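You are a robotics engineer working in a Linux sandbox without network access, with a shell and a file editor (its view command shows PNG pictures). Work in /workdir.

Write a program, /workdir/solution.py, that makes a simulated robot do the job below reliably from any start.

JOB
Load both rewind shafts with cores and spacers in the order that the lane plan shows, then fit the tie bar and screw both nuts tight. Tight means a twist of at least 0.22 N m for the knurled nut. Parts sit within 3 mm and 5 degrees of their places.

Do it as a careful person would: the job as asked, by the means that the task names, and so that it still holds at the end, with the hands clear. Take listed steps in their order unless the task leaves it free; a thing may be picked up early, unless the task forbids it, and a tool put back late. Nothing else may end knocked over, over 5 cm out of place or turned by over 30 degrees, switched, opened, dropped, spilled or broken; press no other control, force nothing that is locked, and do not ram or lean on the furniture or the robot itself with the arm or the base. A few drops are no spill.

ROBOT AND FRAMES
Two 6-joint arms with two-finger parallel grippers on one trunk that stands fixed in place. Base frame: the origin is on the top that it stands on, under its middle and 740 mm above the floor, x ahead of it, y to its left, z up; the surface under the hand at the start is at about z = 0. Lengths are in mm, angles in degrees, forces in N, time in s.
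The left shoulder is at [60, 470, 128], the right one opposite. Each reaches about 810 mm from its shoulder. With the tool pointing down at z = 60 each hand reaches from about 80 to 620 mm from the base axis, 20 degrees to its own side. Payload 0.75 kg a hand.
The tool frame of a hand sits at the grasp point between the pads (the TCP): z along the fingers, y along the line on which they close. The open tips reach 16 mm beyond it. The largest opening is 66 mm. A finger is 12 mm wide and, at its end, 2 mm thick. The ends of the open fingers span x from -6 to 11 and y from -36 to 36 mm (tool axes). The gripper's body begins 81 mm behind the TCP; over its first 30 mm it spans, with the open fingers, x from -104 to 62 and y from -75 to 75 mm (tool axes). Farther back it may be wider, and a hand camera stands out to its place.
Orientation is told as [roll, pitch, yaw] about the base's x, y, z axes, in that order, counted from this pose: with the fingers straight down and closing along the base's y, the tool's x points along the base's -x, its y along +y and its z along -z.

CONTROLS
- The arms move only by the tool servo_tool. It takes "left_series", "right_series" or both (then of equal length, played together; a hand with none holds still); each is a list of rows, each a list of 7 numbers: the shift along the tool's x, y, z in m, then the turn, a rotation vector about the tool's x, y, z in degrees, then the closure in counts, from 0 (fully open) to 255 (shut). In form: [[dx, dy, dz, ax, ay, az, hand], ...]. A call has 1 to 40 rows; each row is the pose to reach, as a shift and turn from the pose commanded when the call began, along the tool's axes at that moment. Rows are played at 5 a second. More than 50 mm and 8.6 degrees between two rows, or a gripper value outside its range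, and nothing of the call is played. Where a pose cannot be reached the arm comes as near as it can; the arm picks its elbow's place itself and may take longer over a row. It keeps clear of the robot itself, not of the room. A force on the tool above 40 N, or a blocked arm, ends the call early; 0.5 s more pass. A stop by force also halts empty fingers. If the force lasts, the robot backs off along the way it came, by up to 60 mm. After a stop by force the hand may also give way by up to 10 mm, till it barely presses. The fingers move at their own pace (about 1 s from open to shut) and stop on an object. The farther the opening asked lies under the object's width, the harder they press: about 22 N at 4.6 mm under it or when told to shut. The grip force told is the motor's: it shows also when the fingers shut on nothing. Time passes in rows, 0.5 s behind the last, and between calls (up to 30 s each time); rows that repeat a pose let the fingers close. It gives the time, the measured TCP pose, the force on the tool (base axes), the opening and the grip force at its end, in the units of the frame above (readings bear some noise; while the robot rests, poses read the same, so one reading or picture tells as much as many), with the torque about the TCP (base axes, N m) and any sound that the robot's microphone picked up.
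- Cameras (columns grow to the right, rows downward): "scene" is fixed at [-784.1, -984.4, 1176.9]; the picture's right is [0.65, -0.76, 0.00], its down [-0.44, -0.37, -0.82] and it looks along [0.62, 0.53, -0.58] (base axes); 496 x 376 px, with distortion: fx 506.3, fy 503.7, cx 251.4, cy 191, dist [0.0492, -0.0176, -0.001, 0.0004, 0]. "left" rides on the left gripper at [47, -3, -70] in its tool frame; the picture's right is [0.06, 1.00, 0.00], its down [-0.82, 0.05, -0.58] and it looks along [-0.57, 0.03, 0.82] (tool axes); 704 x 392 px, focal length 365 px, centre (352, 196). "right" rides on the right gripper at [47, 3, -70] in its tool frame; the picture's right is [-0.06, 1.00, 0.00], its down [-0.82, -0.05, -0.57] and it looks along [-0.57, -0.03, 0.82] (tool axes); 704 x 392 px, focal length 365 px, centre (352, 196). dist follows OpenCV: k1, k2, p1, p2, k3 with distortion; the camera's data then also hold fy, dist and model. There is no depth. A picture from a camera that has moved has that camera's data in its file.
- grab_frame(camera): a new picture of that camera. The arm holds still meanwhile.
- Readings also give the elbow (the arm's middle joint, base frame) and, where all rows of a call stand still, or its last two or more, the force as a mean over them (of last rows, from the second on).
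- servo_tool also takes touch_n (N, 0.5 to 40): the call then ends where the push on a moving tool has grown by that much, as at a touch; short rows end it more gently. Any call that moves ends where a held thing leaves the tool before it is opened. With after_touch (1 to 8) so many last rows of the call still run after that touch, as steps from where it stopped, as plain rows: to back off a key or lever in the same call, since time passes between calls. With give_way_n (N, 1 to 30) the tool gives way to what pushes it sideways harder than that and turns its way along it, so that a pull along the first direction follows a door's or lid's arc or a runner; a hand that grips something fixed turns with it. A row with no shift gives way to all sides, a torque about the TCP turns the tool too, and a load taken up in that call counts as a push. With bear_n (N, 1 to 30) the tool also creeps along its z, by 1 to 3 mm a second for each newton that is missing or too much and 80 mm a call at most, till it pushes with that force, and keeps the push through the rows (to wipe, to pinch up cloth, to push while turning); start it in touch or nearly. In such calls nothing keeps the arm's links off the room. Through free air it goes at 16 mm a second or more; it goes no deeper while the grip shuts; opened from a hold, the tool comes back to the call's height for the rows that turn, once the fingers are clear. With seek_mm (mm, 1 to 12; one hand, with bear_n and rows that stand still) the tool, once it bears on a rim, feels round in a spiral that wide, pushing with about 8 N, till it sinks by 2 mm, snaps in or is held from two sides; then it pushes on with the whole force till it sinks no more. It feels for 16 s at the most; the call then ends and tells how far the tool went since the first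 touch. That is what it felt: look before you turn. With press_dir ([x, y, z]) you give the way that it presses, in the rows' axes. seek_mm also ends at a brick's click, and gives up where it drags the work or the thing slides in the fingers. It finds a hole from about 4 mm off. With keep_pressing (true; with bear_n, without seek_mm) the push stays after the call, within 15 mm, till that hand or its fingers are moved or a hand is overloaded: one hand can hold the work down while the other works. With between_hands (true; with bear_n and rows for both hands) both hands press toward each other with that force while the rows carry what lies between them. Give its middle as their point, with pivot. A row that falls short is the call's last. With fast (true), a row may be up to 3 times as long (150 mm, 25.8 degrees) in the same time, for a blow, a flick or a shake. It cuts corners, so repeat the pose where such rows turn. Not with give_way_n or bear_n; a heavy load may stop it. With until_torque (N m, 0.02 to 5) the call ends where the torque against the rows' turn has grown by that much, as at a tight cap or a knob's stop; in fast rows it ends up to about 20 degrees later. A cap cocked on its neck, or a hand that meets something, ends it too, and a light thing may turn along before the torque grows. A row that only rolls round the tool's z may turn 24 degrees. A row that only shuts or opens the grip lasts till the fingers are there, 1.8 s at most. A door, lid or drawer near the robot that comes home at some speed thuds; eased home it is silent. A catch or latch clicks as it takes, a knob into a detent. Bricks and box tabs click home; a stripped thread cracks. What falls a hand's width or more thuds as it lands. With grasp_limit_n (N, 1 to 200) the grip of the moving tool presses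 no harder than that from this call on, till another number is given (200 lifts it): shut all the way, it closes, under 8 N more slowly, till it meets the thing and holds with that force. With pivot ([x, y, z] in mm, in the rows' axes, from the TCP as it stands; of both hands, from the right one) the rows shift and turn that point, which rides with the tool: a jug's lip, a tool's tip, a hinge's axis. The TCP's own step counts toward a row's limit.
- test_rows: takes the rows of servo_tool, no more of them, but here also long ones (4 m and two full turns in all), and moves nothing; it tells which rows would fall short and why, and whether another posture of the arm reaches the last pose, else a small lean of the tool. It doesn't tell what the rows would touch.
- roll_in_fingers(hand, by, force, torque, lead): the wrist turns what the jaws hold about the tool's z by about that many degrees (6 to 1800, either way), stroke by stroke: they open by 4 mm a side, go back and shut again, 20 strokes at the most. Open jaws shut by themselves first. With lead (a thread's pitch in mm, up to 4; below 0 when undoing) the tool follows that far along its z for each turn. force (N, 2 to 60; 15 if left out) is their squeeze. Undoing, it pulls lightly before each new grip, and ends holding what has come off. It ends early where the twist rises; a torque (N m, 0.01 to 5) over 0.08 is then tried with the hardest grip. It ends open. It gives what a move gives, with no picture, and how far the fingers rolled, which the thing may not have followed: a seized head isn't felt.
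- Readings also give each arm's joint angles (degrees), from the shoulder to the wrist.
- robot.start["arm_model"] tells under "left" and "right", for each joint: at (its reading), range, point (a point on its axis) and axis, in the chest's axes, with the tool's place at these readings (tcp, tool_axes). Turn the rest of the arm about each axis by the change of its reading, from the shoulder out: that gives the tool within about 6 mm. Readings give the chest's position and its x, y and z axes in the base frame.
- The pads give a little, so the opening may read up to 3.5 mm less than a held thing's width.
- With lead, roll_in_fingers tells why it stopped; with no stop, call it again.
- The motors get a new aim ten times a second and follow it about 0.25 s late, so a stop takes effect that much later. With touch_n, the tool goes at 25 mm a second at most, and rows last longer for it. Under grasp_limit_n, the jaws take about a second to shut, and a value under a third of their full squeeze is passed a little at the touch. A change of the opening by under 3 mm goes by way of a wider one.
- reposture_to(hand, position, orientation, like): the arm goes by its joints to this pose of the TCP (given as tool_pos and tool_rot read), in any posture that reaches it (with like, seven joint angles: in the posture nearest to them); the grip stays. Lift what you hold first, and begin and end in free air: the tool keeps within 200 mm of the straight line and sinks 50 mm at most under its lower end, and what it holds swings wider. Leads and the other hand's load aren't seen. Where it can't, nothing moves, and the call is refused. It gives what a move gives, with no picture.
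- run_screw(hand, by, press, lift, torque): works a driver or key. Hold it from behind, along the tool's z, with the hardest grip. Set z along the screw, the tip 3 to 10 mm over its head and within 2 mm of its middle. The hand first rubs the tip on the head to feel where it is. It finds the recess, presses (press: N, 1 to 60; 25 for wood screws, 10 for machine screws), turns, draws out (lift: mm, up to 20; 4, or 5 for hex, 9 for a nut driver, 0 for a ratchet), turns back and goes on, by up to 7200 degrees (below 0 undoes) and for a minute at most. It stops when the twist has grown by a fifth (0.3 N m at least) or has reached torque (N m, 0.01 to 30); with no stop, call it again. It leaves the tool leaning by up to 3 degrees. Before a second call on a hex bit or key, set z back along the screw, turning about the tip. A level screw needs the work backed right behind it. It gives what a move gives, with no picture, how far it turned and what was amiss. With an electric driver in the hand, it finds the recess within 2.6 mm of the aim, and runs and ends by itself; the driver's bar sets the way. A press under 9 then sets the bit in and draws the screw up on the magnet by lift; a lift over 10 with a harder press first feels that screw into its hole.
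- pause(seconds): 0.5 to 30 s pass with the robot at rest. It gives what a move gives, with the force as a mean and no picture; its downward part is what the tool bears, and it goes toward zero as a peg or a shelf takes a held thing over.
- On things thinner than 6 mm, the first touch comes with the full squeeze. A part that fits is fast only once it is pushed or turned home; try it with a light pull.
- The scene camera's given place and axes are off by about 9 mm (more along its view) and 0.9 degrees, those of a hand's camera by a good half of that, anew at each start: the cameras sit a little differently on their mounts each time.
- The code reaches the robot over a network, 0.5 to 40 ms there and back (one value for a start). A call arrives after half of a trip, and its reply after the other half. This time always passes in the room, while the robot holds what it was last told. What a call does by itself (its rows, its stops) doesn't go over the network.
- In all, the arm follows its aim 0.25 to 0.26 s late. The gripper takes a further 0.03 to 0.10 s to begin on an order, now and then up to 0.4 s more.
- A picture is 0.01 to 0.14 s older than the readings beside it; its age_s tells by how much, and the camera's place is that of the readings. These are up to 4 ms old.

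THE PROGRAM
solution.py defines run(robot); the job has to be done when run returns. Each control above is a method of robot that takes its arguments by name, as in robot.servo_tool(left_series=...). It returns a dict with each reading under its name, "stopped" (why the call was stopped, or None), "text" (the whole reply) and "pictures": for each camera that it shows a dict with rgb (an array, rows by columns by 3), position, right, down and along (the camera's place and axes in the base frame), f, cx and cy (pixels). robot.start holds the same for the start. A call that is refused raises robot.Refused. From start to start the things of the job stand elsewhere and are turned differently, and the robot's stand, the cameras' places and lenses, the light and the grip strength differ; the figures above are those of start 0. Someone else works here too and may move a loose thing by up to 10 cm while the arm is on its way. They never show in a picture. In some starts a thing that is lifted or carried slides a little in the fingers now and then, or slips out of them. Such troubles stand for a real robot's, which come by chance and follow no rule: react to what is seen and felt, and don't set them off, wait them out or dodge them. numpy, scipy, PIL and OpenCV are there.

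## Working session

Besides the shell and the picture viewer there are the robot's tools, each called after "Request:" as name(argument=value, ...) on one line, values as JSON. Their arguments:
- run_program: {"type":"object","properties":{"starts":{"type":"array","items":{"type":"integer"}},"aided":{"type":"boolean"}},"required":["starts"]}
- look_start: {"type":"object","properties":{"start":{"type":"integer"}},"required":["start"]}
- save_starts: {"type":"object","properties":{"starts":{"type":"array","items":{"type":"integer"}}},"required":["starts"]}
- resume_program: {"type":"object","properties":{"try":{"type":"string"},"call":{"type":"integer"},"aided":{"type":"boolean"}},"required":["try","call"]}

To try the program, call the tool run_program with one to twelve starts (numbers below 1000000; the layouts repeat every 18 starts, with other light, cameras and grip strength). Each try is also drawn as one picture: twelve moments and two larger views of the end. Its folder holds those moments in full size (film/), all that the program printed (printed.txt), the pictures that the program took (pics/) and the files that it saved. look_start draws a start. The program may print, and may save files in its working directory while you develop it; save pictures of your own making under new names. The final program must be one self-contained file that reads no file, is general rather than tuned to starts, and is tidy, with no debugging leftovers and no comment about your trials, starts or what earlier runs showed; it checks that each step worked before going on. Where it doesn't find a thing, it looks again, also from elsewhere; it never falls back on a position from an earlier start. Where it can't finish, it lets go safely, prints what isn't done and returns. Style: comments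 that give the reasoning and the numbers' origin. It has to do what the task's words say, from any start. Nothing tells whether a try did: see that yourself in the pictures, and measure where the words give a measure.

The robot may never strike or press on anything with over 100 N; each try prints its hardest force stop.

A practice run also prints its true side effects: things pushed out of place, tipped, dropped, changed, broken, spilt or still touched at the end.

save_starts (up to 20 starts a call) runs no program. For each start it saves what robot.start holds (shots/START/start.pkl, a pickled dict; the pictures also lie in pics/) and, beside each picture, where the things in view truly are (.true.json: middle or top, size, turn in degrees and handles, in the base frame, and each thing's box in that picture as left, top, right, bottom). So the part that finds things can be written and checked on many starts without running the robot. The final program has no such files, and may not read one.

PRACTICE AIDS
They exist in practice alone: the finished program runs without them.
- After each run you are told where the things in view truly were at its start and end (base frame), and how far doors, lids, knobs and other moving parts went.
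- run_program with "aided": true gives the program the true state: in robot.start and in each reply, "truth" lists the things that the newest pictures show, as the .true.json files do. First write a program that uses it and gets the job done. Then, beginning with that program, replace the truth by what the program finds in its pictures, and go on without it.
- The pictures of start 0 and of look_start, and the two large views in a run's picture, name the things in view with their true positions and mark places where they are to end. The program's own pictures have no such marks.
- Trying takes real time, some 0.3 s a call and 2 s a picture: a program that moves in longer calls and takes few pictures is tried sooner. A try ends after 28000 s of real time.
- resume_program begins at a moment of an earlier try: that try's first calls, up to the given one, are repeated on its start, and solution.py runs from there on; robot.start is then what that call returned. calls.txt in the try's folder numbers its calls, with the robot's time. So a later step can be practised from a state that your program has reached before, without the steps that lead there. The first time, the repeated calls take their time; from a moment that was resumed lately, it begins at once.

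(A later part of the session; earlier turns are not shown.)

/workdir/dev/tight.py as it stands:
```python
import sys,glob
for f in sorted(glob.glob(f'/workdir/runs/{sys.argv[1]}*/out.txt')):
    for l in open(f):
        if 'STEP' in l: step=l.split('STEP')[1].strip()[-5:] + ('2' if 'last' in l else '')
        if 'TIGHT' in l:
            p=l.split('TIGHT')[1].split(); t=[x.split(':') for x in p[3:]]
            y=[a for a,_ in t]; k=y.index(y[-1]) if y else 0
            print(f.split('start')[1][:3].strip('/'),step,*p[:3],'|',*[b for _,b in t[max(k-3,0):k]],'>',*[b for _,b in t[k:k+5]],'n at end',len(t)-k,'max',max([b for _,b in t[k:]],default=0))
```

```bash
cd /workdir && cat dev/build.sh && wc -l src/*.py && ls runs | tail -15
```

```text
#!/bin/bash
# build.sh dev|final [extra file]
cd /workdir
if [ "$1" = final ]; then cat src/*.py | grep -v '# DEV$' > solution.py; else cat src/*.py $2 dev/rec.py > solution.py; fi
python3 -m py_compile solution.py && wc -l solution.py
   59 src/10_head.py
  138 src/20_kin.py
  256 src/30_see.py
  250 src/40_world.py
  289 src/50_arm.py
  518 src/60_job.py
 1510 total
039_start60
040_start60
041_start56
042_start49
042_start56
042_start57
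042_start64
042_start65
042_start66
042_start67
042_start68
042_start69
042_start70
042_start71
042_start72
```

```bash
cd /workdir && cat src/60_job.py | sed -n 1,520p
```

```text
# ---------------------------------------------------------------------------------------------
# The job
# ---------------------------------------------------------------------------------------------

# Where the left hand looks from (x, y, z, yaw, lean); the right hand does the mirror image. The
# views cover all that an arm reaches twice over, and turn the wrist enough to show its errors.
SURVEY = ((340, 360, 290, -150, 0), (380, 180, 290, -135, 0), (320, 240, 290, -75, -12),
          (180, 270, 290, -90, -12), (290, 130, 200, -55, 20), (330, 90, 200, -100, 0),
          (200, 120, 290, -15, -12), (180, 240, 290, 0, -12), (300, 270, 250, 0, 15),
          (340, 150, 290, 70, -12), (320, 200, 290, 95, -12), (260, 510, 290, -30, -12))
PARKED = (260, 510, 290, -30, -12)
LEANS = range(-24, 41, 4)
DETOUR_COST = 10       # of putting a part down on its way, in the units of `best_stance`
ATTEMPTS = 8
LIGHT_SQUEEZE = 7      # N; a card core gives 0.1 mm a newton, and has 1.2 mm of play on its shaft
LOWEST_PINCH = STUD_TOP_Z - 88     # any lower over a shaft, the stud would meet the palm
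# Where to aim on each try at a stud. A nut or the bar finds it from under a millimetre off.
NUDGES = 0.8 * np.array([(0, 0), (0, 0), (1, 0), (-1, 0), (0, 1), (0, -1), (1, 1), (-1, -1)])
STROKE = 155           # the wrist rolls 175 degrees either way
# N m as read. The 0.22 asked are sure from ENOUGH on: friction and noise add 0.05 each. Drawing
# the stack together takes up to 0.6, so more than that means that the nut is hard home.
SNUG, ENOUGH, HOME = 0.12, 0.32, 0.72


def grip_height(kind):
    """The pinch's height over a part's foot: deep enough to hold, and clear of the table."""
    return 4.0 if kind is HOLE else 8.0 if kind is NUT else max(kind.height - 14.0, 6.0)


def squeeze_for(kind):
    return LIGHT_SQUEEZE if kind in CORES.values() else FULL_SQUEEZE


def is_tight(twists):
    """Whether a nut is home. A weak grip slips there: twenty more steps bring no more twist."""
    steady = np.convolve(twists, (0.5, 0.5))
    return steady.max() > (ENOUGH if len(twists) - steady.argmax() > 20 else HOME)


class Job:
    def __init__(self, robot):
        self.robot = robot
        self.world = World(robot.start)
        self.arms = [Arm(robot, side, self.world) for side in SIDES]
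        self.arm = self.arms[1]                    # the one at work; the other one is parked
        self.missed = np.full(2, np.inf)           # where a part last failed to show from near by

    # ----- Looking -----

    def use(self, arm):
        if arm is not self.arm:
            self.view(*PARKED)
            arm.read(self.arm.reply)
            self.arm = arm

    def nearest_arm(self, place):
        return min(self.arms, key=lambda arm: norm(place[:2] - SHOULDER[arm.side][:2]))

    def go(self, place, axes):
        if not (self.arm.travel(place, axes) or self.arm.travel(place, axes)):
            raise Trouble(f'the {self.arm.side} arm was stopped on its way')

    def view(self, x, y, z, yaw, lean):
        own = -MIRROR[self.arm.side]
        self.go(np.array([x, own * y, z], float), hand_axes(own * yaw, lean))

    def survey(self, aside=0):
        """Pictures of the whole table; `aside` turns all views by that many degrees."""
        for arm in self.arms:
            self.use(arm)
            for x, y, z, yaw, lean in SURVEY:
                self.view(x, y, z, yaw + aside, lean)
                yield arm.shoot()

    def get_bearings(self):
        """Survey the table and read the lane plan."""
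        shots = []
        for aside in (0, 15, -15):
            shots += self.survey(aside)
            self.world.calibrate(shots)
            header = find_header(self.world, shots)
            if self.world.collars and header:
                break
        else:
            raise Trouble('the shafts or the lane plan are not to be seen')
        dbg([(t.kind.name, t.place.round(1).tolist(), len(t.sightings)) for t in self.world.things])  # DEV
        for back, aside in ((290, 0), (250, 30), (320, -30)):
            middle, yaw = header
            place = at_height(middle + turn(Z, yaw) @ (-back, aside - COLUMN_PITCH / 2, 0), 250)
            self.use(self.nearest_arm(place))
            self.go(place, hand_axes(yaw, 17))
            shots.append(self.arm.shoot())
            header = find_header(self.world, shots)
            lanes = read_lanes(shots[-1], self.world.camera(shots[-1]), *header)
            if lanes:
                return lanes
        raise Trouble('the lane plan could not be read')

    def look(self):
        return self.world.take_in(self.arm.shoot())

    def look_everywhere(self, aside):
        self.world.forget(self.world.things)
        for shot in self.survey(aside):
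            self.world.take_in(shot)

    def search(self, kind, near):
        """Look all round a place till a part of this kind shows that wasn't known."""
        known, outward = set(self.world.things), self.arm.outward(near)
        for yaw in outward + np.array([0, 35, -35, 90, -90]):
            for back, lean in ((120, -5), (190, 5)):
                place, axes = at_height(near, 270) - back * turn(Z, yaw) @ X, hand_axes(yaw, lean)
                if reachable(self.arm.joints(place, axes)) and 130 < place[0] < 470:
                    self.go(place, axes)
                    self.look()
                    break
            if any(set(part.things) - known for part in self.world.parts(kind)):
                return

    # ----- Fetching a part -----

    def plan(self, kind, goal, yaws):
        """The cheapest way, if any, to take such a part: (part, arm, yaw, lean, yaw at the goal).

        `goal` lists the places that the pinch must then reach, at one of `yaws`. The yaw at the
        goal is None where the part must first be put down nearer to it.
        """
        options = []
        for arm, lean in itertools.product(self.arms, LEANS):
            if kind is NUT:                        # the wrist will turn it, so no lean will do
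                direct = lean == 0 and arm is self.nearest_arm(goal[0])
                ways = [(0, arm.outward(goal[0]))] if direct else []
            else:
                ways = stances(arm, goal, yaws, lean, self.goal_blocks(goal[0]))
            onward, goal_yaw = min([*ways, (DETOUR_COST, None)], key=lambda way: way[0])
            for part in self.world.parts(kind):
                places = [at_height(part.place, z) for z in (grip_height(kind), LOOK_Z)]
                doubt = 2 / min(len(thing.sightings) for thing in part.things)
                ways = stances(arm, places, part.yaws, lean, self.world.blocks(but=part.things),
                               opening_for(kind))
                options += [(cost + onward + doubt, part, arm, yaw, lean, goal_yaw)
                            for cost, yaw in ways]
        for _, part, arm, yaw, lean, goal_yaw in sorted(options, key=lambda option: option[0]):
            dbg('plan', kind.name, _, part.place, arm.side, yaw, lean, goal_yaw)  # DEV
            if arm.clear_of_itself(at_height(part.place, grip_height(kind)), hand_axes(yaw, lean)):
                return part, arm, yaw, lean, goal_yaw
        return None

    def goal_blocks(self, place):
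        """What is in the way at a place on the fixture. The fingers pass the shaft under them."""
        return [block for block in self.world.blocks()
                if norm(block.place - place[:2]) > 5 or block.top == STUD_TOP_Z]

    def install(self, kind, goal, yaws, fit):
        """Fetch a part and let `fit(yaw)` fit it. If that fails, put it down and take it anew."""
        other_views = [10, -10]
        for _ in range(ATTEMPTS):
            while not (plan := self.plan(kind, goal, yaws)):
                if not other_views:
                    raise Trouble(f'no {kind.name} lies where a hand can take it')
                self.look_everywhere(other_views.pop())
            part, arm, yaw, lean, goal_yaw = plan
            self.use(arm)
            if not self.pick(part, yaw, lean):
                continue
            if goal_yaw is not None:
                self.go(at_height(goal[0], TRAVEL_Z), hand_axes(goal_yaw, lean))
                if fit(goal_yaw):
                    return
            self.search(kind, self.put_down(goal[0]))
        raise Trouble(f'the {kind.name} does not go on')

    def pick(self, part, yaw, lean):
        """Grip a part where it lies. False if it has been moved or the hand doesn't get there."""
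        arm, kind, axes = self.arm, part.kind, hand_axes(yaw, lean)
        top = kind.foot + kind.height
        self.go(looking_place(at_height(part.place, grip_height(kind)), yaw, lean), axes)
        seen = [thing for thing in self.look() if thing in part.things]
        if seen and seen[0].kind is not kind:
            return False
        # The light may hide a part from near by. If it has shown there again since, it is there.
        if not seen and norm(part.place - self.missed) > 5:
            self.missed = part.place
            dbg('NOT THERE', [(t.kind.name, t.place) for t in self.world.things[-2:]])  # DEV
            self.world.forget(part.things)
            if all(norm(other.place - part.place) > 130 for other in self.world.parts(kind)):
                self.search(kind, part.place)
            return False
        middle = at_height(np.mean([thing.place for thing in part.things], axis=0), 0)
        # A nut has to lie on the axis about which the wrist will turn it.
        point, aside = (ON_AXIS, 0.5) if kind is NUT else (PINCH, 1)
        arm.open_to(opening_for(kind))
        if not (arm.settle(middle + (top + 10) * Z, axes, point, 2, 4)
                and arm.settle(middle + grip_height(kind) * Z, axes, point, aside, 1.5)):
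            arm.open_to(WIDEST)
            return False
        self.world.forget(part.things)
        arm.grasp(kind, middle, squeeze_for(kind))
        return True

    def put_down(self, goal):
        """Put the held part on a free spot where the arm nearest to `goal` can take it upright."""
        arm, kind, blocks = self.arm, self.arm.holding, self.world.blocks()
        taker, lean = self.nearest_arm(goal), arm.grip.lean
        options = []
        for spot in itertools.product(range(130, 420, 25), range(-300, 301, 25)):
            places = [at_height(spot, z) for z in (grip_height(kind), 60)]
            ends = places[0] + np.outer((-60, 0, 60), Y) * (kind is HOLE)
            room = min(distance(block, ends).min() for block in blocks)
            if room > 40 and taker.joints(places[1], hand_axes(0))[2] > 40:
                options.append((norm(places[0] - goal) / 10 - min(room, 75), places))
        for _, places in sorted(options, key=lambda option: option[0]):
            ways = stances(arm, places, (-90, 90) if kind is HOLE else ALL_ROUND, lean, blocks)
            cost, yaw = min(ways, default=(np.inf, None))
            if cost < abs(lean) / 8 + 4 and arm.clear_of_itself(places[0], hand_axes(yaw, lean)):
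                break
        else:
            raise Trouble(f'there is no room to put the {kind.name} down')
        place = at_height(places[0], 0)
        dbg('put down', place, yaw)  # DEV
        self.go(place + 55 * Z, hand_axes(yaw, lean))
        self.line_up(yaw, place + 20 * Z, aside=3)
        self.lower(place + max(PINCH[2] + 3 - arm.foot[2], 0) * Z, 5)      # the tips may be lowest
        arm.release()
        return place

    # ----- Handling the held part -----

    def measure(self):
        """See how the part lies in the fingers now. False if it should show but doesn't."""
        arm, grip = self.arm, self.arm.grip
        camera, view = arm.errors.mount
        axes = hand_axes(-grip.skew, grip.lean).T
        off = arm.shoot().fit_part(arm.holding, (grip.centre - camera) @ view, view.T @ axes)
        if off is not None:
            arm.grip = Grip(grip.centre + axes @ off[:3], grip.lean + off[3], grip.skew + off[4])
        return off is not None or arm.holding is NUT       # a nut is lost against the dark bar

    def line_up(self, yaw, place, aside=0.6):
        """Hold the part level with its foot at a place. It may slide, so look after each move."""
        arm = self.arm
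        self.measure()
        for _ in range(4):
            axes = hand_axes(yaw - arm.grip.skew, arm.grip.lean)
            if arm.holding is NUT and place[2] > SHAFT_TOP_Z:      # the stud will level it
                axes = arm.eased(place, hand_axes(yaw), arm.foot)
            if not (reachable(arm.joints(place, axes, arm.foot), beyond=2)
                    and arm.settle(place, axes, arm.foot, aside)):
                dbg('NO LINE UP', arm.joints(place, axes, arm.foot))  # DEV
                break
            before = arm.grip
            if self.measure() and norm(np.hstack(arm.grip) - np.hstack(before)) < 1.2:
                return True
        return False

    def lower(self, place, speed):
        """Take the held part's foot to a place. Gives by how much it stays above that."""
        arm = self.arm
        arm.move(place, None, arm.foot, speed, free=False)
        dbg('lowered', place[2], arm.pose(arm.foot)[0] - place, arm.gap, [(t['centre'], t['tilt']) for t in arm.reply.get('truth', []) if norm(t['centre'] - arm.pose(arm.grip.centre)[0]) < 14])  # DEV
        return arm.pose(arm.foot)[0][2] - place[2]

    def ease_on(self, place, most):
        """Push the held part to a place. False if it sticks, or tips by over `most` degrees."""
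        level = self.arm.grip.lean
        for beyond in (4, 10):                     # the soft arm pushes with about 2 N a mm
            there = self.lower(place - beyond * Z, 3) < beyond
            if not self.measure() or abs(self.arm.grip.lean - level) > most:
                dbg('TIPPED', self.arm.grip.lean - level)  # DEV
                return False
            if there:
                return True
        return False

    # ----- Rings -----

    def load_ring(self, kind, collar, foot):
        """Put a ring on a shaft, with its foot at the height `foot`."""
        lowest = max(foot + 1.5, LOWEST_PINCH - grip_height(kind))
        goal = [at_height(collar.place, z) for z in (lowest + grip_height(kind), STUD_TOP_Z)]
        height = None
        for attempt in range(ATTEMPTS):
            with suppress(Slipped):                # it may well have slipped onto its shaft
                if height is None:
                    self.install(kind, goal, ALL_ROUND, partial(self.slide_on, collar, lowest))
                else:
                    self.free_ring(kind, at_height(collar.place, height), 45 * (-1) ** attempt)
            last_held = self.arm.pose()[0]
            height = self.ring_height(kind, collar, foot)
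            if height is None:
                self.search(kind, last_held)
            elif height < foot + 11:               # the collar's green light tints the lowest 6 mm
                return
        raise Trouble(f'the {kind.name} does not come down on its shaft')

    def free_ring(self, kind, place, aside):
        """Grip a ring that hangs on its shaft from another side, which levels it."""
        arm, top = self.arm, at_height(place, SHAFT_TOP_Z)
        on_top = place[2] > SHAFT_TOP_Z - 24       # askew there, its lower side is 20 mm down
        pinch = SHAFT_TOP_Z - 20 if on_top else max(place[2] + grip_height(kind), LOWEST_PINCH)
        axes = arm.eased(top + 40 * Z, hand_axes(arm.outward(top) + aside))
        self.go(top + 40 * Z, axes)
        if not (arm.settle(top + 40 * Z, axes, aside=2)
                and arm.settle(at_height(place, pinch), axes, aside=3)):
            return
        if on_top:                                 # not yet over the shaft, so take it anew
            arm.grasp(kind, top - 12 * Z, FULL_SQUEEZE)
            self.lower(top + 20 * Z, 4)
            self.put_down(top)
        else:
            arm.grasp(kind, place, squeeze_for(kind))
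            self.let_slide()

    def slide_on(self, collar, lowest, yaw):
        """Guide the held ring down a shaft, and let go with its foot at the height `lowest`."""
        # A ring that meets the shaft's taper with its near side tips in the fingers and wedges.
        # Met with its far side, the wrist gives way. So the aim is short of the middle.
        ahead, short = turn(Z, yaw) @ X, 1.2
        for _ in range(4):
            aim = at_height(collar.place, SHAFT_TOP_Z) - short * ahead
            if not self.line_up(yaw, aim + 8 * Z):
                break
            level = self.arm.grip
            if self.ease_on(aim - 13 * Z, 5):
                self.lower(at_height(aim, lowest), 8)
                self.let_slide()
                return True
            short += np.clip((self.arm.grip.lean - level.lean) / 8, -1.2, 1.2)
            self.lower(aim + 16 * Z, 5)
        return False

    def let_slide(self):
        """Let go of a ring on its shaft. A push down can wedge it, so end with a slight lift."""
        self.lower(self.arm.pose(self.arm.foot)[0] + Z, 3)
        self.arm.release()

    def ring_height(self, kind, collar, foot):
        """How far down toward `foot` the ring's colour reaches. None if it isn't on the shaft."""
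        yaw = self.arm.outward(collar.place)
        self.go(at_height(collar.place, TRAVEL_Z) - 130 * turn(Z, yaw) @ X, hand_axes(yaw))
        shot = self.arm.shoot()
        self.world.take_in(shot)
        camera = self.world.camera(shot)
        near = at_height(kind.outer * unit(camera[0][:2] - collar.place), 0)
        near_side, over_far_side = (
            shot.colours_at(at_height(collar.place, 0) + points[None], *camera)[kind.colour][0]
            for points in (near + np.outer(np.arange(foot, STUD_TOP_Z), Z),
                           (SHAFT_TOP_Z + 5) * Z - turn(Z, range(-60, 61, 3)) @ near))
        dbg('SEATED', ''.join('.#'[int(v)] for v in near_side), over_far_side.mean())  # DEV
        heights = [high for high in range(len(near_side) - 8) if near_side[high:high + 8].all()]
        if not heights:
            return None
        # The top ring can hang askew with its near side almost down. Its far side then stands up.
        askew = foot + kind.height > SHAFT_TOP_Z - 5 and over_far_side.mean() > 0.4
        return SHAFT_TOP_Z if askew else foot + heights[0]

    # ----- The tie bar -----

    def fit_bar(self):
        plate = self.world.plate()
        goal = [at_height(plate.place, foot + grip_height(HOLE))
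                for foot in (SHAFT_TOP_Z, STUD_TOP_Z + 8)]
        for _ in range(ATTEMPTS):
            with suppress(Slipped):
                self.install(HOLE, goal, (plate.yaw, plate.yaw + 180), self.lay_bar)
            if self.bar_seated():
                self.world.fitted.append(plate._replace(top=NUT_SEAT_Z, half=BAR_HALF[:2]))
                return
            self.search(HOLE, self.arm.pose()[0])
        raise Trouble('the tie bar keeps slipping')

    def lay_bar(self, yaw):
        """Lower the held bar over both studs, and let go."""
        middle = self.world.plate().place
        for nudge in NUDGES:
            aim = at_height(middle + nudge, STUD_TOP_Z)
            if not self.line_up(yaw, aim + 8 * Z, aside=0.5):
                break
            # With one end on top of its stud, the bar tips in the fingers by about 10 degrees.
            if self.ease_on(aim - 6 * Z, 3):
                self.lower(at_height(middle, SHAFT_TOP_Z + 1), 4)
                self.arm.release()
                return True
            dbg('BAR AGAIN')  # DEV
            self.lower(aim + 18 * Z, 5)
        return False

    def bar_seated(self):
        """Whether the hand, where it has let go, sees the bar lie level on the shafts."""
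        shot, plate = self.arm.shoot(), self.world.plate()
        camera, view = self.world.camera(shot)
        axes = turn(Z, bearing(view[:, 2]) + wrapped(plate.yaw - bearing(view[:, 2]), 180))
        centre = at_height(plate.place, SHAFT_TOP_Z + BAR_HALF[2])
        off = shot.fit_part(HOLE, (centre - camera) @ view, view.T @ axes)
        return off is not None and np.abs(off).max() < 4

    # ----- The nuts -----

    def screw_nut(self, collar):
        goal = [at_height(collar.place, STUD_TOP_Z)]
        for _ in range(ATTEMPTS):
            with suppress(Slipped):                # it may well have slipped onto its stud
                self.install(NUT, goal, None, partial(self.start_nut, collar))
            last_held = self.arm.pose()[0]
            if norm(last_held[:2] - collar.place) < 30 and self.run_down(collar):
                top = NUT_SEAT_Z + NUT.foot + NUT.height
                self.world.fitted.append(Block(collar.place, NUT.outer, top))
                return self.tighten(collar)
            self.search(NUT, last_held)
        raise Trouble('the nut keeps slipping')

    def start_nut(self, collar, yaw):
        """Set the held nut on its stud, turn it till it bears a light pull, and let go."""
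        arm = self.arm
        for nudge in NUDGES:
            aim = at_height(collar.place + nudge, STUD_TOP_Z)
            if not self.line_up(yaw, aim + 6 * Z):
                break
            self.lower(at_height(aim, THREAD_START_Z - 6), 3)              # a push of about 10 N
            before, rest = arm.rolled, at_height(aim, arm.pose(arm.foot)[0][2])
            runs_free = arm.roll(STROKE - before, until_torque=SNUG)       # else it is cocked
            # A loose nut comes up with the hand. One that has caught holds the soft arm back.
            if runs_free and self.lower(rest + 8 * Z, 3) < -3:
                self.lower(rest, 3)
                arm.release(opening_for(NUT))
                return True
            dbg('NUT AGAIN')  # DEV
            arm.roll(before - 90 - arm.rolled)
            self.lower(rest + 13 * Z, 3)
        return False

    def grip_nut(self, collar, foot, squeeze):
        """Wind the open hand back and take hold of the nut on this stud."""
        arm, place = self.arm, at_height(collar.place, foot + grip_height(NUT))
        arm.roll(-STROKE - arm.rolled)
        axes = arm.eased(place, hand_axes(bearing(-arm.pose()[1][:, 0])), ON_AXIS)
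        arm.settle(place, axes, ON_AXIS, 1, 2)
        arm.grasp(NUT, at_height(place, foot), squeeze)

    def run_down(self, collar):
        """Turn the nut down with a light grip till it is snug. False if the stud bears none."""
        arm, foot = self.arm, THREAD_START_Z
        for _ in range(14):
            with suppress(Slipped):
                self.grip_nut(collar, max(foot, NUT_SEAT_Z), LIGHT_SQUEEZE + 1)
                before = arm.rolled
                runs_free = arm.roll(STROKE - before, until_torque=SNUG)
                foot -= (arm.rolled - before) / 360 * THREAD_LEAD
                dbg('stroke', foot, self.arm.twist, [(t['centre'], t['tilt']) for t in self.arm.reply.get('truth', []) if 'nut' in t['name']])  # DEV
                arm.release(opening_for(NUT))
                if not runs_free and foot < NUT_SEAT_Z + 1.5:
                    return True
            if foot == THREAD_START_Z:
                return False
        raise Trouble('the nut does not come down on the tie bar')

    def tighten(self, collar):
        """Turn on in small steps, reading the twist. Grip anew before the fingers slide off."""
        arm, twists = self.arm, [0]
        for _ in range(ATTEMPTS):
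            with suppress(Slipped):
                self.grip_nut(collar, NUT_SEAT_Z, FULL_SQUEEZE)
                gap = arm.gap
                trace = []  # DEV
                while not is_tight(twists) and arm.gap > gap - 1.3 and arm.rolled < 0:
                    arm.roll(3)
                    twists.append(arm.twist)
                    trace.append('%s:%.2f' % ([int(t['yaw']) for t in arm.reply.get('truth', []) if 'nut' in t['name'] and norm(t['centre'][:2] - collar.place) < 10], arm.twist))  # DEV
                dbg('TIGHT', arm.reply[arm.side + '_grip_force'], arm.rolled + STROKE, arm.gap - gap, ' '.join(trace).replace('[', '').replace(']', ''))  # DEV
                arm.release()
            if is_tight(twists):
                return
        raise Trouble('the nut does not get tight')

    def check_nut(self, collar):
        """Try a nut once more: drawing down the bar's other end may have eased it."""
        self.use(self.nearest_arm(collar.place))
        self.go(at_height(collar.place, STUD_TOP_Z + 12), hand_axes(self.arm.outward(collar.place)))
        self.tighten(collar)

    # ----- The whole job -----

    def steps(self, lanes):
        """The steps in the leaflet's order: the rings level by level, the bar, the nuts."""
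        collars, steps = self.world.collars, []
        for level in range(max(map(len, lanes.values()))):
            for shaft, rings in lanes.items():
                if level < len(rings):
                    foot = SEAT_Z + sum(ring.height for ring in rings[:level])
                    steps.append((f'{rings[level].name} on shaft {shaft}',
                                  partial(self.load_ring, rings[level], collars[shaft], foot)))
        steps.append(('tie bar', self.fit_bar))
        steps += [(f'nut {shaft}', partial(self.screw_nut, collars[shaft])) for shaft in 'AB']
        return steps + [('last check of nut A', partial(self.check_nut, collars['A']))]

    def withdraw(self):
        """Put down what is still held, and take the hand clear."""
        with suppress(Trouble):
            if self.arm.holding:
                self.put_down(self.arm.pose()[0])
        self.arm.release()
        self.view(*PARKED)


def run(robot):
    job = Job(robot)
    steps = [('the whole job', None)]
    try:
        steps = job.steps(job.get_bearings())
        while steps:
            dbg('STEP', steps[0][0]); pickle.dump(job_state(job), open(f'state{14 - len(steps)}.pkl', 'wb'))  # DEV
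            steps[0][1]()
            steps.pop(0)
    except Exception as trouble:                   # whatever it was, the hand must let go safely
        dbg(traceback.format_exc())  # DEV
        print(f'Stopped: {trouble}. Not done: {", ".join(name for name, _ in steps)}.')
    with suppress(Trouble, robot.Refused):
        job.withdraw()
```

```bash
cd /workdir && python3 dev/tight.py 042 | cut -c1-260 | head -90; cat src/50_arm.py
```

```text
49 nut A 24.7 113.56 -1.1 | 0.33 0.60 0.76 > 0.80 n at end 1 max 0.80
49 nut B 24.6 122.49 -1.4 | 0.66 0.68 0.71 > 0.40 n at end 1 max 0.40
49 nut B 24.9 29.75 -1.1 | > 0.53 0.49 0.52 0.35 0.36 n at end 11 max 0.92
49 nut A2 24.7 82.63 -1.5 | 0.42 0.50 0.55 > 0.64 0.51 0.46 0.40 0.34 n at end 17 max 0.64
49 nut A2 25.2 9.72 0.8 | > 0.39 0.53 0.57 0.58 n at end 4 max 0.58
56 nut A 21.1 104.66 -0.7 | 0.35 0.63 0.75 > 0.75 n at end 1 max 0.75
56 nut B 20.6 103.37 -1.4 | 0.46 0.42 0.43 > 0.35 0.42 0.31 0.35 0.46 n at end 7 max 0.49
56 nut B 20.9 68.81 -1.8 | 0.62 0.65 0.68 > 0.72 0.56 0.50 0.46 0.20 n at end 10 max 0.72
56 nut B 21.1 32.0 -0.8 | > 0.19 0.39 0.44 0.55 0.52 n at end 11 max 0.55
56 nut A2 21.4 56.73 -2.1 | 0.27 0.30 0.44 > 0.41 0.15 n at end 2 max 0.41
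56 nut A2 21.0 56.26 -1.5 | 0.52 0.58 > 0.55 0.39 0.38 0.40 0.14 n at end 17 max 0.55
56 nut A2 21.4 12.92 0.3 | > 0.36 0.39 0.33 0.28 n at end 4 max 0.39
57 nut A 22.3 126.88 -1.9 | 0.36 0.42 0.56 > 0.56 0.39 n at end 2 max 0.56
57 nut A 22.2 50.61 -2.4 | 0.63 0.55 0.62 > 0.23 n at end 1 max 0.23
57 nut A 21.8 36.14 -1.3 | > 0.28 0.26 0.19 0.27 0.41 n at end 12 max 0.50
57 nut A 22.1 16.5 -0.9 | 0.36 > 0.20 0.20 0.17 0.34 0.43 n at end 5 max 0.43
57 nut B 18.9 144.04 -1.4 | 0.24 0.53 0.63 > 0.54 0.55 n at end 2 max 0.55
57 nut B 21.5 4.87 0.0 | > 0.34 0.44 n at end 2 max 0.44
57 nut A2 21.8 50.67 -1.7 | 0.28 0.40 0.52 > 0.52 0.49 0.56 0.52 0.38 n at end 10 max 0.56
57 nut A2 21.8 62.79 -1.5 | > 0.30 0.33 0.28 0.21 0.11 n at end 21 max 0.57
57 nut A2 22.0 22.99 -0.7 | > 0.57 0.23 0.40 0.35 0.14 n at end 8 max 0.57
64 nut A 33.0 114.0 -1.7 | 0.34 0.44 0.54 > 0.60 0.68 0.75 n at end 3 max 0.75
64 nut A 32.8 54.9 -1.7 | 0.65 0.61 0.56 > 0.33 0.34 0.38 0.45 0.47 n at end 6 max 0.58
64 nut A 33.3 0.69 0.0 | > 0.68 n at end 1 max 0.68
64 nut B 33.2 113.84 -0.7 | 0.51 0.61 0.71 > 0.75 n at end 1 max 0.75
64 nut A2 32.6 35.83 -1.9 | 0.67 0.61 0.59 > 0.34 0.40 0.41 0.48 0.58 n at end 7 max 0.64
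64 nut A2 32.9 36.11 -2.1 | > 0.41 0.54 0.66 0.63 0.55 n at end 12 max 0.66
64 nut A2 32.7 6.24 0.5 | 0.50 > 0.71 0.77 n at end 2 max 0.77
65 nut A 28.0 103.57 -1.1 | 0.53 0.28 0.72 > 0.84 n at end 1 max 0.84
65 nut B 27.6 132.05 -0.9 | 0.60 0.71 0.64 > 0.70 0.64 0.49 0.57 0.56 n at end 7 max 0.83
65 nut A2 28.2 27.14 -0.2 | 0.46 0.54 0.54 > 0.61 0.70 0.78 n at end 3 max 0.78
66 nut A 32.5 117.96 -1.3 | 0.45 0.39 0.68 > 0.43 0.57 n at end 2 max 0.57
66 nut A 32.8 24.85 0.4 | 0.62 0.39 0.75 > 0.80 n at end 1 max 0.80
66 nut B 32.7 126.08 -1.3 | 0.64 0.67 0.58 > 0.64 0.61 0.58 0.46 0.77 n at end 7 max 0.77
66 nut B 28.2 42.62 -1.6 | 0.03 0.20 0.38 > 0.55 0.62 0.62 0.64 0.59 n at end 11 max 0.64
66 nut B 33.0 12.58 -0.6 | 0.13 0.23 0.33 > 0.48 n at end 1 max 0.48
66 nut A2 33.0 17.88 -0.3 | 0.24 0.45 0.54 > 0.52 0.76 0.77 n at end 3 max 0.77
67 nut A 28.7 117.46 -1.3 | 0.51 0.50 0.54 > 0.53 0.53 n at end 2 max 0.53
67 nut A 29.2 45.75 -1.1 | 0.57 0.59 0.75 > 0.87 n at end 1 max 0.87
67 nut B 28.9 123.86 -1.4 | 0.53 0.54 0.52 > 0.39 0.56 0.64 0.67 0.51 n at end 5 max 0.67
67 nut B 28.9 72.65 -1.1 | 0.48 0.51 0.80 > 0.90 n at end 1 max 0.90
67 nut A2 29.2 20.86 -0.8 | 0.30 0.44 0.53 > 0.64 0.81 n at end 2 max 0.81
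68 nut A 27.1 69.57 -0.4 | 0.62 0.64 0.72 > 0.73 n at end 1 max 0.73
68 nut B 27.2 124.83 -0.8 | 0.58 0.61 0.36 > 0.49 0.58 0.47 0.36 0.45 n at end 10 max 0.86
68 nut A2 26.9 70.34 -1.5 | 0.64 0.70 0.33 > 0.34 n at end 1 max 0.34
68 nut A2 27.1 53.07 -0.8 | 0.68 0.59 0.39 > 0.34 0.34 0.39 0.49 0.49 n at end 5 max 0.49
69 nut A 33.2 104.62 -1.0 | 0.60 0.59 0.69 > 0.76 n at end 1 max 0.76
69 nut B 33.2 124.99 -0.9 | 0.57 0.61 0.63 > 0.95 n at end 1 max 0.95
69 nut A2 32.8 50.49 0.0 | 0.32 0.48 0.56 > 0.62 0.66 0.61 0.59 0.40 n at end 15 max 0.92
70 nut A 28.2 99.75 -1.4 | 0.52 0.29 0.68 > 0.37 0.45 0.51 0.46 n at end 4 max 0.51
70 nut A 32.6 35.27 -0.7 | 0.56 0.66 0.75 > 0.89 n at end 1 max 0.89
70 nut B 33.2 132.54 -0.4 | 0.51 0.65 0.74 > 0.78 n at end 1 max 0.78
70 nut A2 32.7 37.99 -1.4 | > 0.48 0.42 0.33 0.11 0.19 n at end 13 max 0.66
70 nut A2 32.8 50.12 -1.4 | > 0.45 0.29 0.27 0.22 0.16 n at end 17 max 0.72
70 nut A2 32.8 32.34 -0.6 | > 0.50 0.45 0.45 0.33 0.50 n at end 12 max 0.92
71 nut A 32.6 98.76 0.5 | 0.67 0.69 0.75 > 0.75 n at end 1 max 0.75
71 nut B 32.9 113.89 -0.5 | 0.68 0.69 0.70 > 0.77 n at end 1 max 0.77
71 nut A2 32.8 12.9 0.5 | 0.40 0.55 > 0.56 0.74 0.76 n at end 3 max 0.76
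72 nut A 33.4 101.39 -0.8 | 0.47 0.51 0.67 > 0.81 n at end 1 max 0.81
72 nut B 33.4 140.13 -0.9 | 0.62 0.62 0.66 > 0.67 0.56 0.49 0.50 0.36 n at end 15 max 0.98
72 nut A2 33.1 50.73 -1.4 | 0.46 0.44 0.52 > 0.60 0.69 0.68 0.58 0.43 n at end 11 max 0.82
72 nut A2 33.2 50.0 -1.4 | > 0.44 0.38 0.25 0.23 0.13 n at end 17 max 0.65
72 nut A2 33.4 9.87 0.0 | > 0.42 0.32 0.29 n at end 3 max 0.42
# ---------------------------------------------------------------------------------------------
# Moving an arm
# ---------------------------------------------------------------------------------------------

OPEN, SHUT, WIDEST, FULL_SQUEEZE = 0, 255, 66.0, 200
PINCH = np.array([3.5, 0.0, 15.0])     # the fingers toe in, so they grip here, at their tips
ON_AXIS = PINCH * Z                    # beside it, on the axis about which the wrist rolls
LOOK_Z = 42.0
TRAVEL_Z = 195.0                       # the tallest ring then hangs 28 mm over the studs


def grip_width(kind):
    return 2 * (BAR_HALF[1] if kind is HOLE else kind.outer)


def opening_for(kind):
    """7 mm of air on each side of the part, which is all that the widest one leaves."""
    return grip_width(kind) + 14


def centre_height(kind):
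    return BAR_HALF[2] if kind is HOLE else kind.foot + kind.height / 2


def joint_lag(side, q, heading=0):
    """By how much the joints come to rest off their commands, as the readings show it.

    They hang under the arm's weight, and friction holds them back against the way they last
    went. At the shoulder both grow with the reach, to a centimetre at the hand.
    """
    reach = norm((link_frames(side, q)[1] - SHOULDER[side])[:2]) / 100
    hang = np.array([0, 0.36 * reach - 0.3, 0.55, 0, -0.15, 0])
    return hang - heading * np.array([0.13, 0.2 * reach + 0.15, 0.4, 0.1, 0.18, 0.18])


class Arm:
    """One arm, moved by joint angles, with its sag and friction allowed for."""

    def __init__(self, robot, side, world):
        self.robot, self.side, self.world = robot, side, world
        self.heading = np.zeros(6)         # which way each joint last went, from -1 to 1
        self.extra_lag = np.zeros(6)       # what the last free moves showed beyond `joint_lag`
        self.doubt = 0.0                   # 1 when a stop has just left the command unknown
        self.closure, self.holding, self.grip = OPEN, None, None
        self.read(robot.start)
        self.command = self.q - joint_lag(side, self.q)

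    def read(self, reply):
        self.reply = reply
        self.q = inverse(self.side, *read_pose(reply, self.side))
        self.gap = reply[f'{self.side}_finger_gap']

    @property
    def errors(self):
        return self.world.errors[self.side]

    def pose(self, point=PINCH):
        """Where this point of the tool truly is, and the tool's axes."""
        place, axes = self.errors.tool(self.q)
        return place + axes @ point, axes

    @property
    def foot(self):
        """The middle of the held part's underside, in the tool's frame."""
        return self.grip.centre - centre_height(self.holding) * Z @ hand_axes(0, self.grip.lean)

    def outward(self, place):
        return bearing(place[:2] - SHOULDER[self.side][:2])

    def joints(self, place, axes, point=PINCH):
        return self.errors.joints(place - axes @ point, axes)

    def send(self, rows, command, **options):
        """Play rows that lead to this joint command. False if the call ended early."""
        rows = [[*map(float, row), self.closure] for row in rows]
        self.read(self.robot.servo_tool(**{f'{self.side}_series': rows}, **options))
        whole = not self.reply['stopped'] and 'out of reach' not in self.reply['text']
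        if not whole: dbg('STOPPED', [l for l in self.reply['text'].split('\n') if not l.startswith(('left_', 'right_', 'chest', 'time')) and 'joints allow' not in l])  # DEV
        self.command = np.array(command)
        if not whole:
            self.command, self.doubt = self.q - joint_lag(self.side, self.q) - self.extra_lag, 1.0
        # The pads give, so the opening may read 3.5 mm under the part's width.
        if self.holding and not -5.5 < self.gap - grip_width(self.holding) < 2:
            dbg('SLIPPED', self.holding.name, self.gap, self.pose()[0])  # DEV
            self.release()
            raise Slipped('a part slipped out of the fingers')
        return whole

    def rows(self, commands):
        """Joint commands as shifts and turns from the pose commanded now."""
        place, axes = forward(self.side, self.command)
        places, turns = forward(self.side, np.array(commands))
        return np.c_[(places - place) @ axes / 1000, to_rotvec(axes.T @ turns)]

    def follow(self, path, speed=35.0, free=True):
        """Go through these joint angles at `speed` mm a row. False if it was stopped."""
        stops, last = [self.command], self.q
        for q in path:
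            self.heading = np.clip(self.heading + (q - last) / 0.04, -1, 1)
            stops.append(q - joint_lag(self.side, q, self.heading) - self.extra_lag)
            last = q
        stops = np.clip(stops, JOINT_LOW - 6, JOINT_HIGH + 3)
        places, turns = forward(self.side, stops)
        angles = norm(to_rotvec(turns[:-1].transpose(0, 2, 1) @ turns[1:]), axis=1)
        # A row may turn 8.6 degrees. The last rows are short, so that nothing overshoots.
        cost = np.r_[0, np.cumsum(np.maximum(norm(np.diff(places, axis=0), axis=1) / speed,
                                             angles / 7.5) + 1e-6)]
        steps = np.r_[np.ones(int(cost[-1])), 0.7, 0.35, 0.1, 0]
        marks = np.cumsum(steps) / steps.sum() * cost[-1]
        rows = np.array([np.interp(marks, cost, column) for column in stops.T]).T
        # 22 rows keep a call's rotation vectors under half a turn.
        for part in np.array_split(rows, -(-len(rows) // 22)):
            if not self.send(self.rows(part), part[-1]):
                return False
        if free:
            self.command += 0.6 * self.doubt * (self.q - last)
            self.extra_lag += 0.6 * (1 - self.doubt) * (self.q - last)
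            self.doubt *= 0.8
        return True

    def line(self, start, end, point=PINCH):
        """Joint angles along the straight line between two poses, every 5 mm or 3 degrees."""
        turned = to_rotvec(end[1] @ start[1].T)
        count = int(max(norm(end[0] - start[0]) / 5, norm(turned) / 3)) + 2
        return [self.joints(start[0] + share * (end[0] - start[0]),
                            from_rotvec(share * turned) @ start[1], point)
                for share in np.linspace(0, 1, count)[1:]]

    def move(self, place, axes=None, point=PINCH, speed=25.0, free=True):
        """Bring a point of the tool straight to a place; with no axes the hand doesn't turn."""
        start = self.pose(point)
        end = place, start[1] if axes is None else axes
        return self.follow(self.line(start, end, point), speed, free)

    def eased(self, place, axes, point=PINCH, elbow=28):
        """These axes, leaning outward as far as it takes to keep the elbow's angle at a place."""
        across = unit(np.cross(place - SHOULDER[self.side], Z))
        for _ in range(80):
            if self.joints(place, axes, point)[2] < elbow:
                axes = turn(across, 0.5) @ axes
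        return axes

    def aloft(self, place, axes):
        """This pose at travelling height."""
        place = at_height(place, max(place[2], TRAVEL_Z))
        return place, self.eased(place, axes, elbow=35)

    def travel(self, place, axes):
        """Go up, over the shafts and straight down to a pose. False if it was stopped."""
        start, over = self.aloft(*self.pose()), self.aloft(place, axes)
        path, end = self.line(self.pose(), start), self.joints(*over)
        for q in np.linspace(path[-1], end, int(np.abs(end - path[-1]).max() / 3) + 2)[1:]:
            tcp, turned = self.errors.tool(q)
            dip = max(TRAVEL_Z - (tcp + turned @ PINCH)[2], 0)
            path.append(self.errors.joints(tcp + dip * Z, turned))
        axes = self.eased(place, axes, elbow=JOINT_LOW[2])
        return self.follow(path) and (place[2] >= TRAVEL_Z or self.move(place, axes))

    def settle(self, place, axes, point=PINCH, aside=0.5, above=3.0):
        """Bring a point of the tool to a place, to within `aside` sideways and `above` in height.

        The shoulder sticks most, so where a slight tilt of the hand will do, it is left alone.
        """
        def misses(q):
            tcp, turned = self.errors.tool(q)
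            return (np.r_[tcp + turned @ point - place, to_rotvec(turned @ axes.T)]
                    / (aside, aside, above, 1, 1, aside))

        lag_before, too_high = self.extra_lag.copy(), 0
        for n in range(14):
            now = misses(self.q)
            dbg('  settle', n, now * (aside, aside, above, 1, 1, aside), self.extra_lag, self.q[2].round())  # DEV
            if max(norm(now[:2]), *abs(now)) < max(1, n / 4):      # ask less of joints that stick
                return True
            too_high = too_high + 1 if n and now[2] * above > 6.5 else 0
            if too_high == 2:                      # it rests on something: don't press
                self.extra_lag = lag_before
                return False
            free = np.delete(np.eye(6), 1, axis=0) / 10
            slopes = np.column_stack([misses(self.q + step) - now for step in free])
            q = self.q - np.linalg.lstsq(slopes, now, rcond=None)[0] @ free
            if not (self.follow([q]) if abs(misses(q)).max() < 0.7 and abs(q - self.q).max() < 1.5
                    else self.move(place, axes, point, speed=15)):
                return False
        return False

    @property
    def rolled(self):
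        """The last joint's angle, clockwise when the fingers point down."""
        return MIRROR[self.side] * self.q[5]

    @property
    def twist(self):
        """The torque with which the hand turns what it holds clockwise, in N m."""
        return -np.dot(self.reply[f'{self.side}_moment'], forward(self.side, self.q)[1][:, 2])

    def roll(self, by, step=24.0, **options):
        """Turn the last joint alone, `step` degrees a row. False if it was stopped."""
        rows = np.linspace(0, by * np.eye(6)[5], int(abs(by) / step) + 2)[1:]
        self.heading[5] = np.sign(MIRROR[self.side] * by)
        return self.send(rows, self.command + MIRROR[self.side] * rows[-1], **options)

    def grasp(self, kind, foot, squeeze):
        """Shut on a part whose foot is at this place. That takes up to two seconds."""
        self.closure, self.holding = SHUT, kind
        self.send(np.zeros((8, 6)), self.command, grasp_limit_n=squeeze)
        tcp, axes = self.pose(np.zeros(3))
        centre = (foot + centre_height(kind) * Z - tcp) @ axes
        dbg('gripped', self.gap, self.reply[f'{self.side}_grip_force'], centre)  # DEV
        self.grip = Grip(centre * (1, 0, 1), np.degrees(np.arctan2(-axes[2, 0], -axes[2, 2])))

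    def open_to(self, opening):
        """The fingers take this opening during the next move."""
        self.closure, self.holding = round(SHUT * (1 - opening / WIDEST)), None

    def release(self, opening=WIDEST):
        self.open_to(opening)
        self.send(np.zeros((6, 6)), self.command)

    def clear_of_itself(self, place, axes):
        """Whether the robot will let the pinch come here, with 6 mm to spare toward its base."""
        q = self.joints(place + 6 * unit(at_height(SHOULDER[self.side] - place, 0)), axes)
        rows = [[*row, self.closure] for row in self.rows([q]).tolist()]
        return "robot's body" not in self.robot.test_rows(**{f'{self.side}_series': rows})['text']

    def shoot(self):
        pictures = self.robot.grab_frame(camera=self.side)['pictures']
        return Shot(self.side, self.q, pictures[self.side])


def read_pose(reply, side):
    angles = Rotation.from_euler('xyz', reply[f'{side}_tool_rot'], degrees=True)
    return np.array(reply[f'{side}_tool_pos']), angles.as_matrix() @ FINGERS_DOWN


# ---------------------------------------------------------------------------------------------
# Choosing how a hand stands
# ---------------------------------------------------------------------------------------------

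@cache
def hand_points(opening):
    """Points all over the hand, from the pinch, in the tool's axes."""
    points = []
    for low, high in (((-22, -75, -111), (22, 75, -81)),        # the fingers' rail
                      ((-33, -40, -200), (33, 40, -81)),        # the motor and the wrist
                      ((-104, -21, -140), (-33, 21, -100)),     # the bracket in front
                      ((33, -10, -90), (62, 10, -68))):         # the camera
        points += itertools.product(*(np.linspace(a, b, int((b - a) / 16) + 2)
                                      for a, b in zip(low, high)))
    for z in np.linspace(-80, 16, 9):                           # the fingers taper to their tips
        back, front, thick = (np.interp(z, (-40, 16), ends)
                              for ends in ((-25, -3), (25, 10), (24, 3)))
        faces = opening / 2 + np.array([0, thick])
        points += itertools.product(np.linspace(back, front, 3), [*faces, *-faces], [z])
    return np.array(points) - PINCH


def looking_place(place, yaw, lean):
    """Where the pinch waits for a last look: over all parts, and back so that all of it shows."""
    back = 8 + (LOOK_Z - place[2]) * np.tan(np.radians(lean))
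    return at_height(place, LOOK_Z) - back * turn(Z, yaw) @ X


def stances(arm, places, yaws, lean, blocks, opening=WIDEST):
    """Costs and yaws, best first, with which the pinch reaches these places (the lowest first)."""
    # The boards stand at least 50 mm behind any part, and lean away from it.
    board_x = max(places[0][0] + 48, 470)
    blocks = [block for block in blocks if distance(block, at_height(places[0], 0)) < 220]
    found = []
    for yaw in yaws:
        axes = hand_axes(yaw, lean)
        postures = [arm.joints(place, axes) for place in places]
        if not all(map(reachable, postures)):
            continue
        points = places[0] + hand_points(opening) @ axes.T
        if places[0][2] < LOOK_Z:
            looking = looking_place(places[0], yaw, lean) + hand_points(WIDEST) @ axes.T
            points = np.vstack([points, looking])
        before_boards = ([board_x, 0, 0] - points) @ turn(Y, BOARD_LEAN)[:, 0]
        room = np.min([before_boards, *(distance(block, points) for block in blocks)])
        _, _, elbow, twist, pitch, roll = postures[-1]
        if room > 2:
            # An upright hand, joints far from their ends and 22 mm of room cost nothing.
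            cost = (abs(lean) / 8 + max(55 - elbow, 0) / 8 + abs(twist) / 30 + (roll / 120) ** 2
                    + max(pitch - 112, 30 - pitch, 0) / 5 + max(22 - room, 0) ** 3 / 600)
            found.append((cost, yaw))
    return sorted(found)
```

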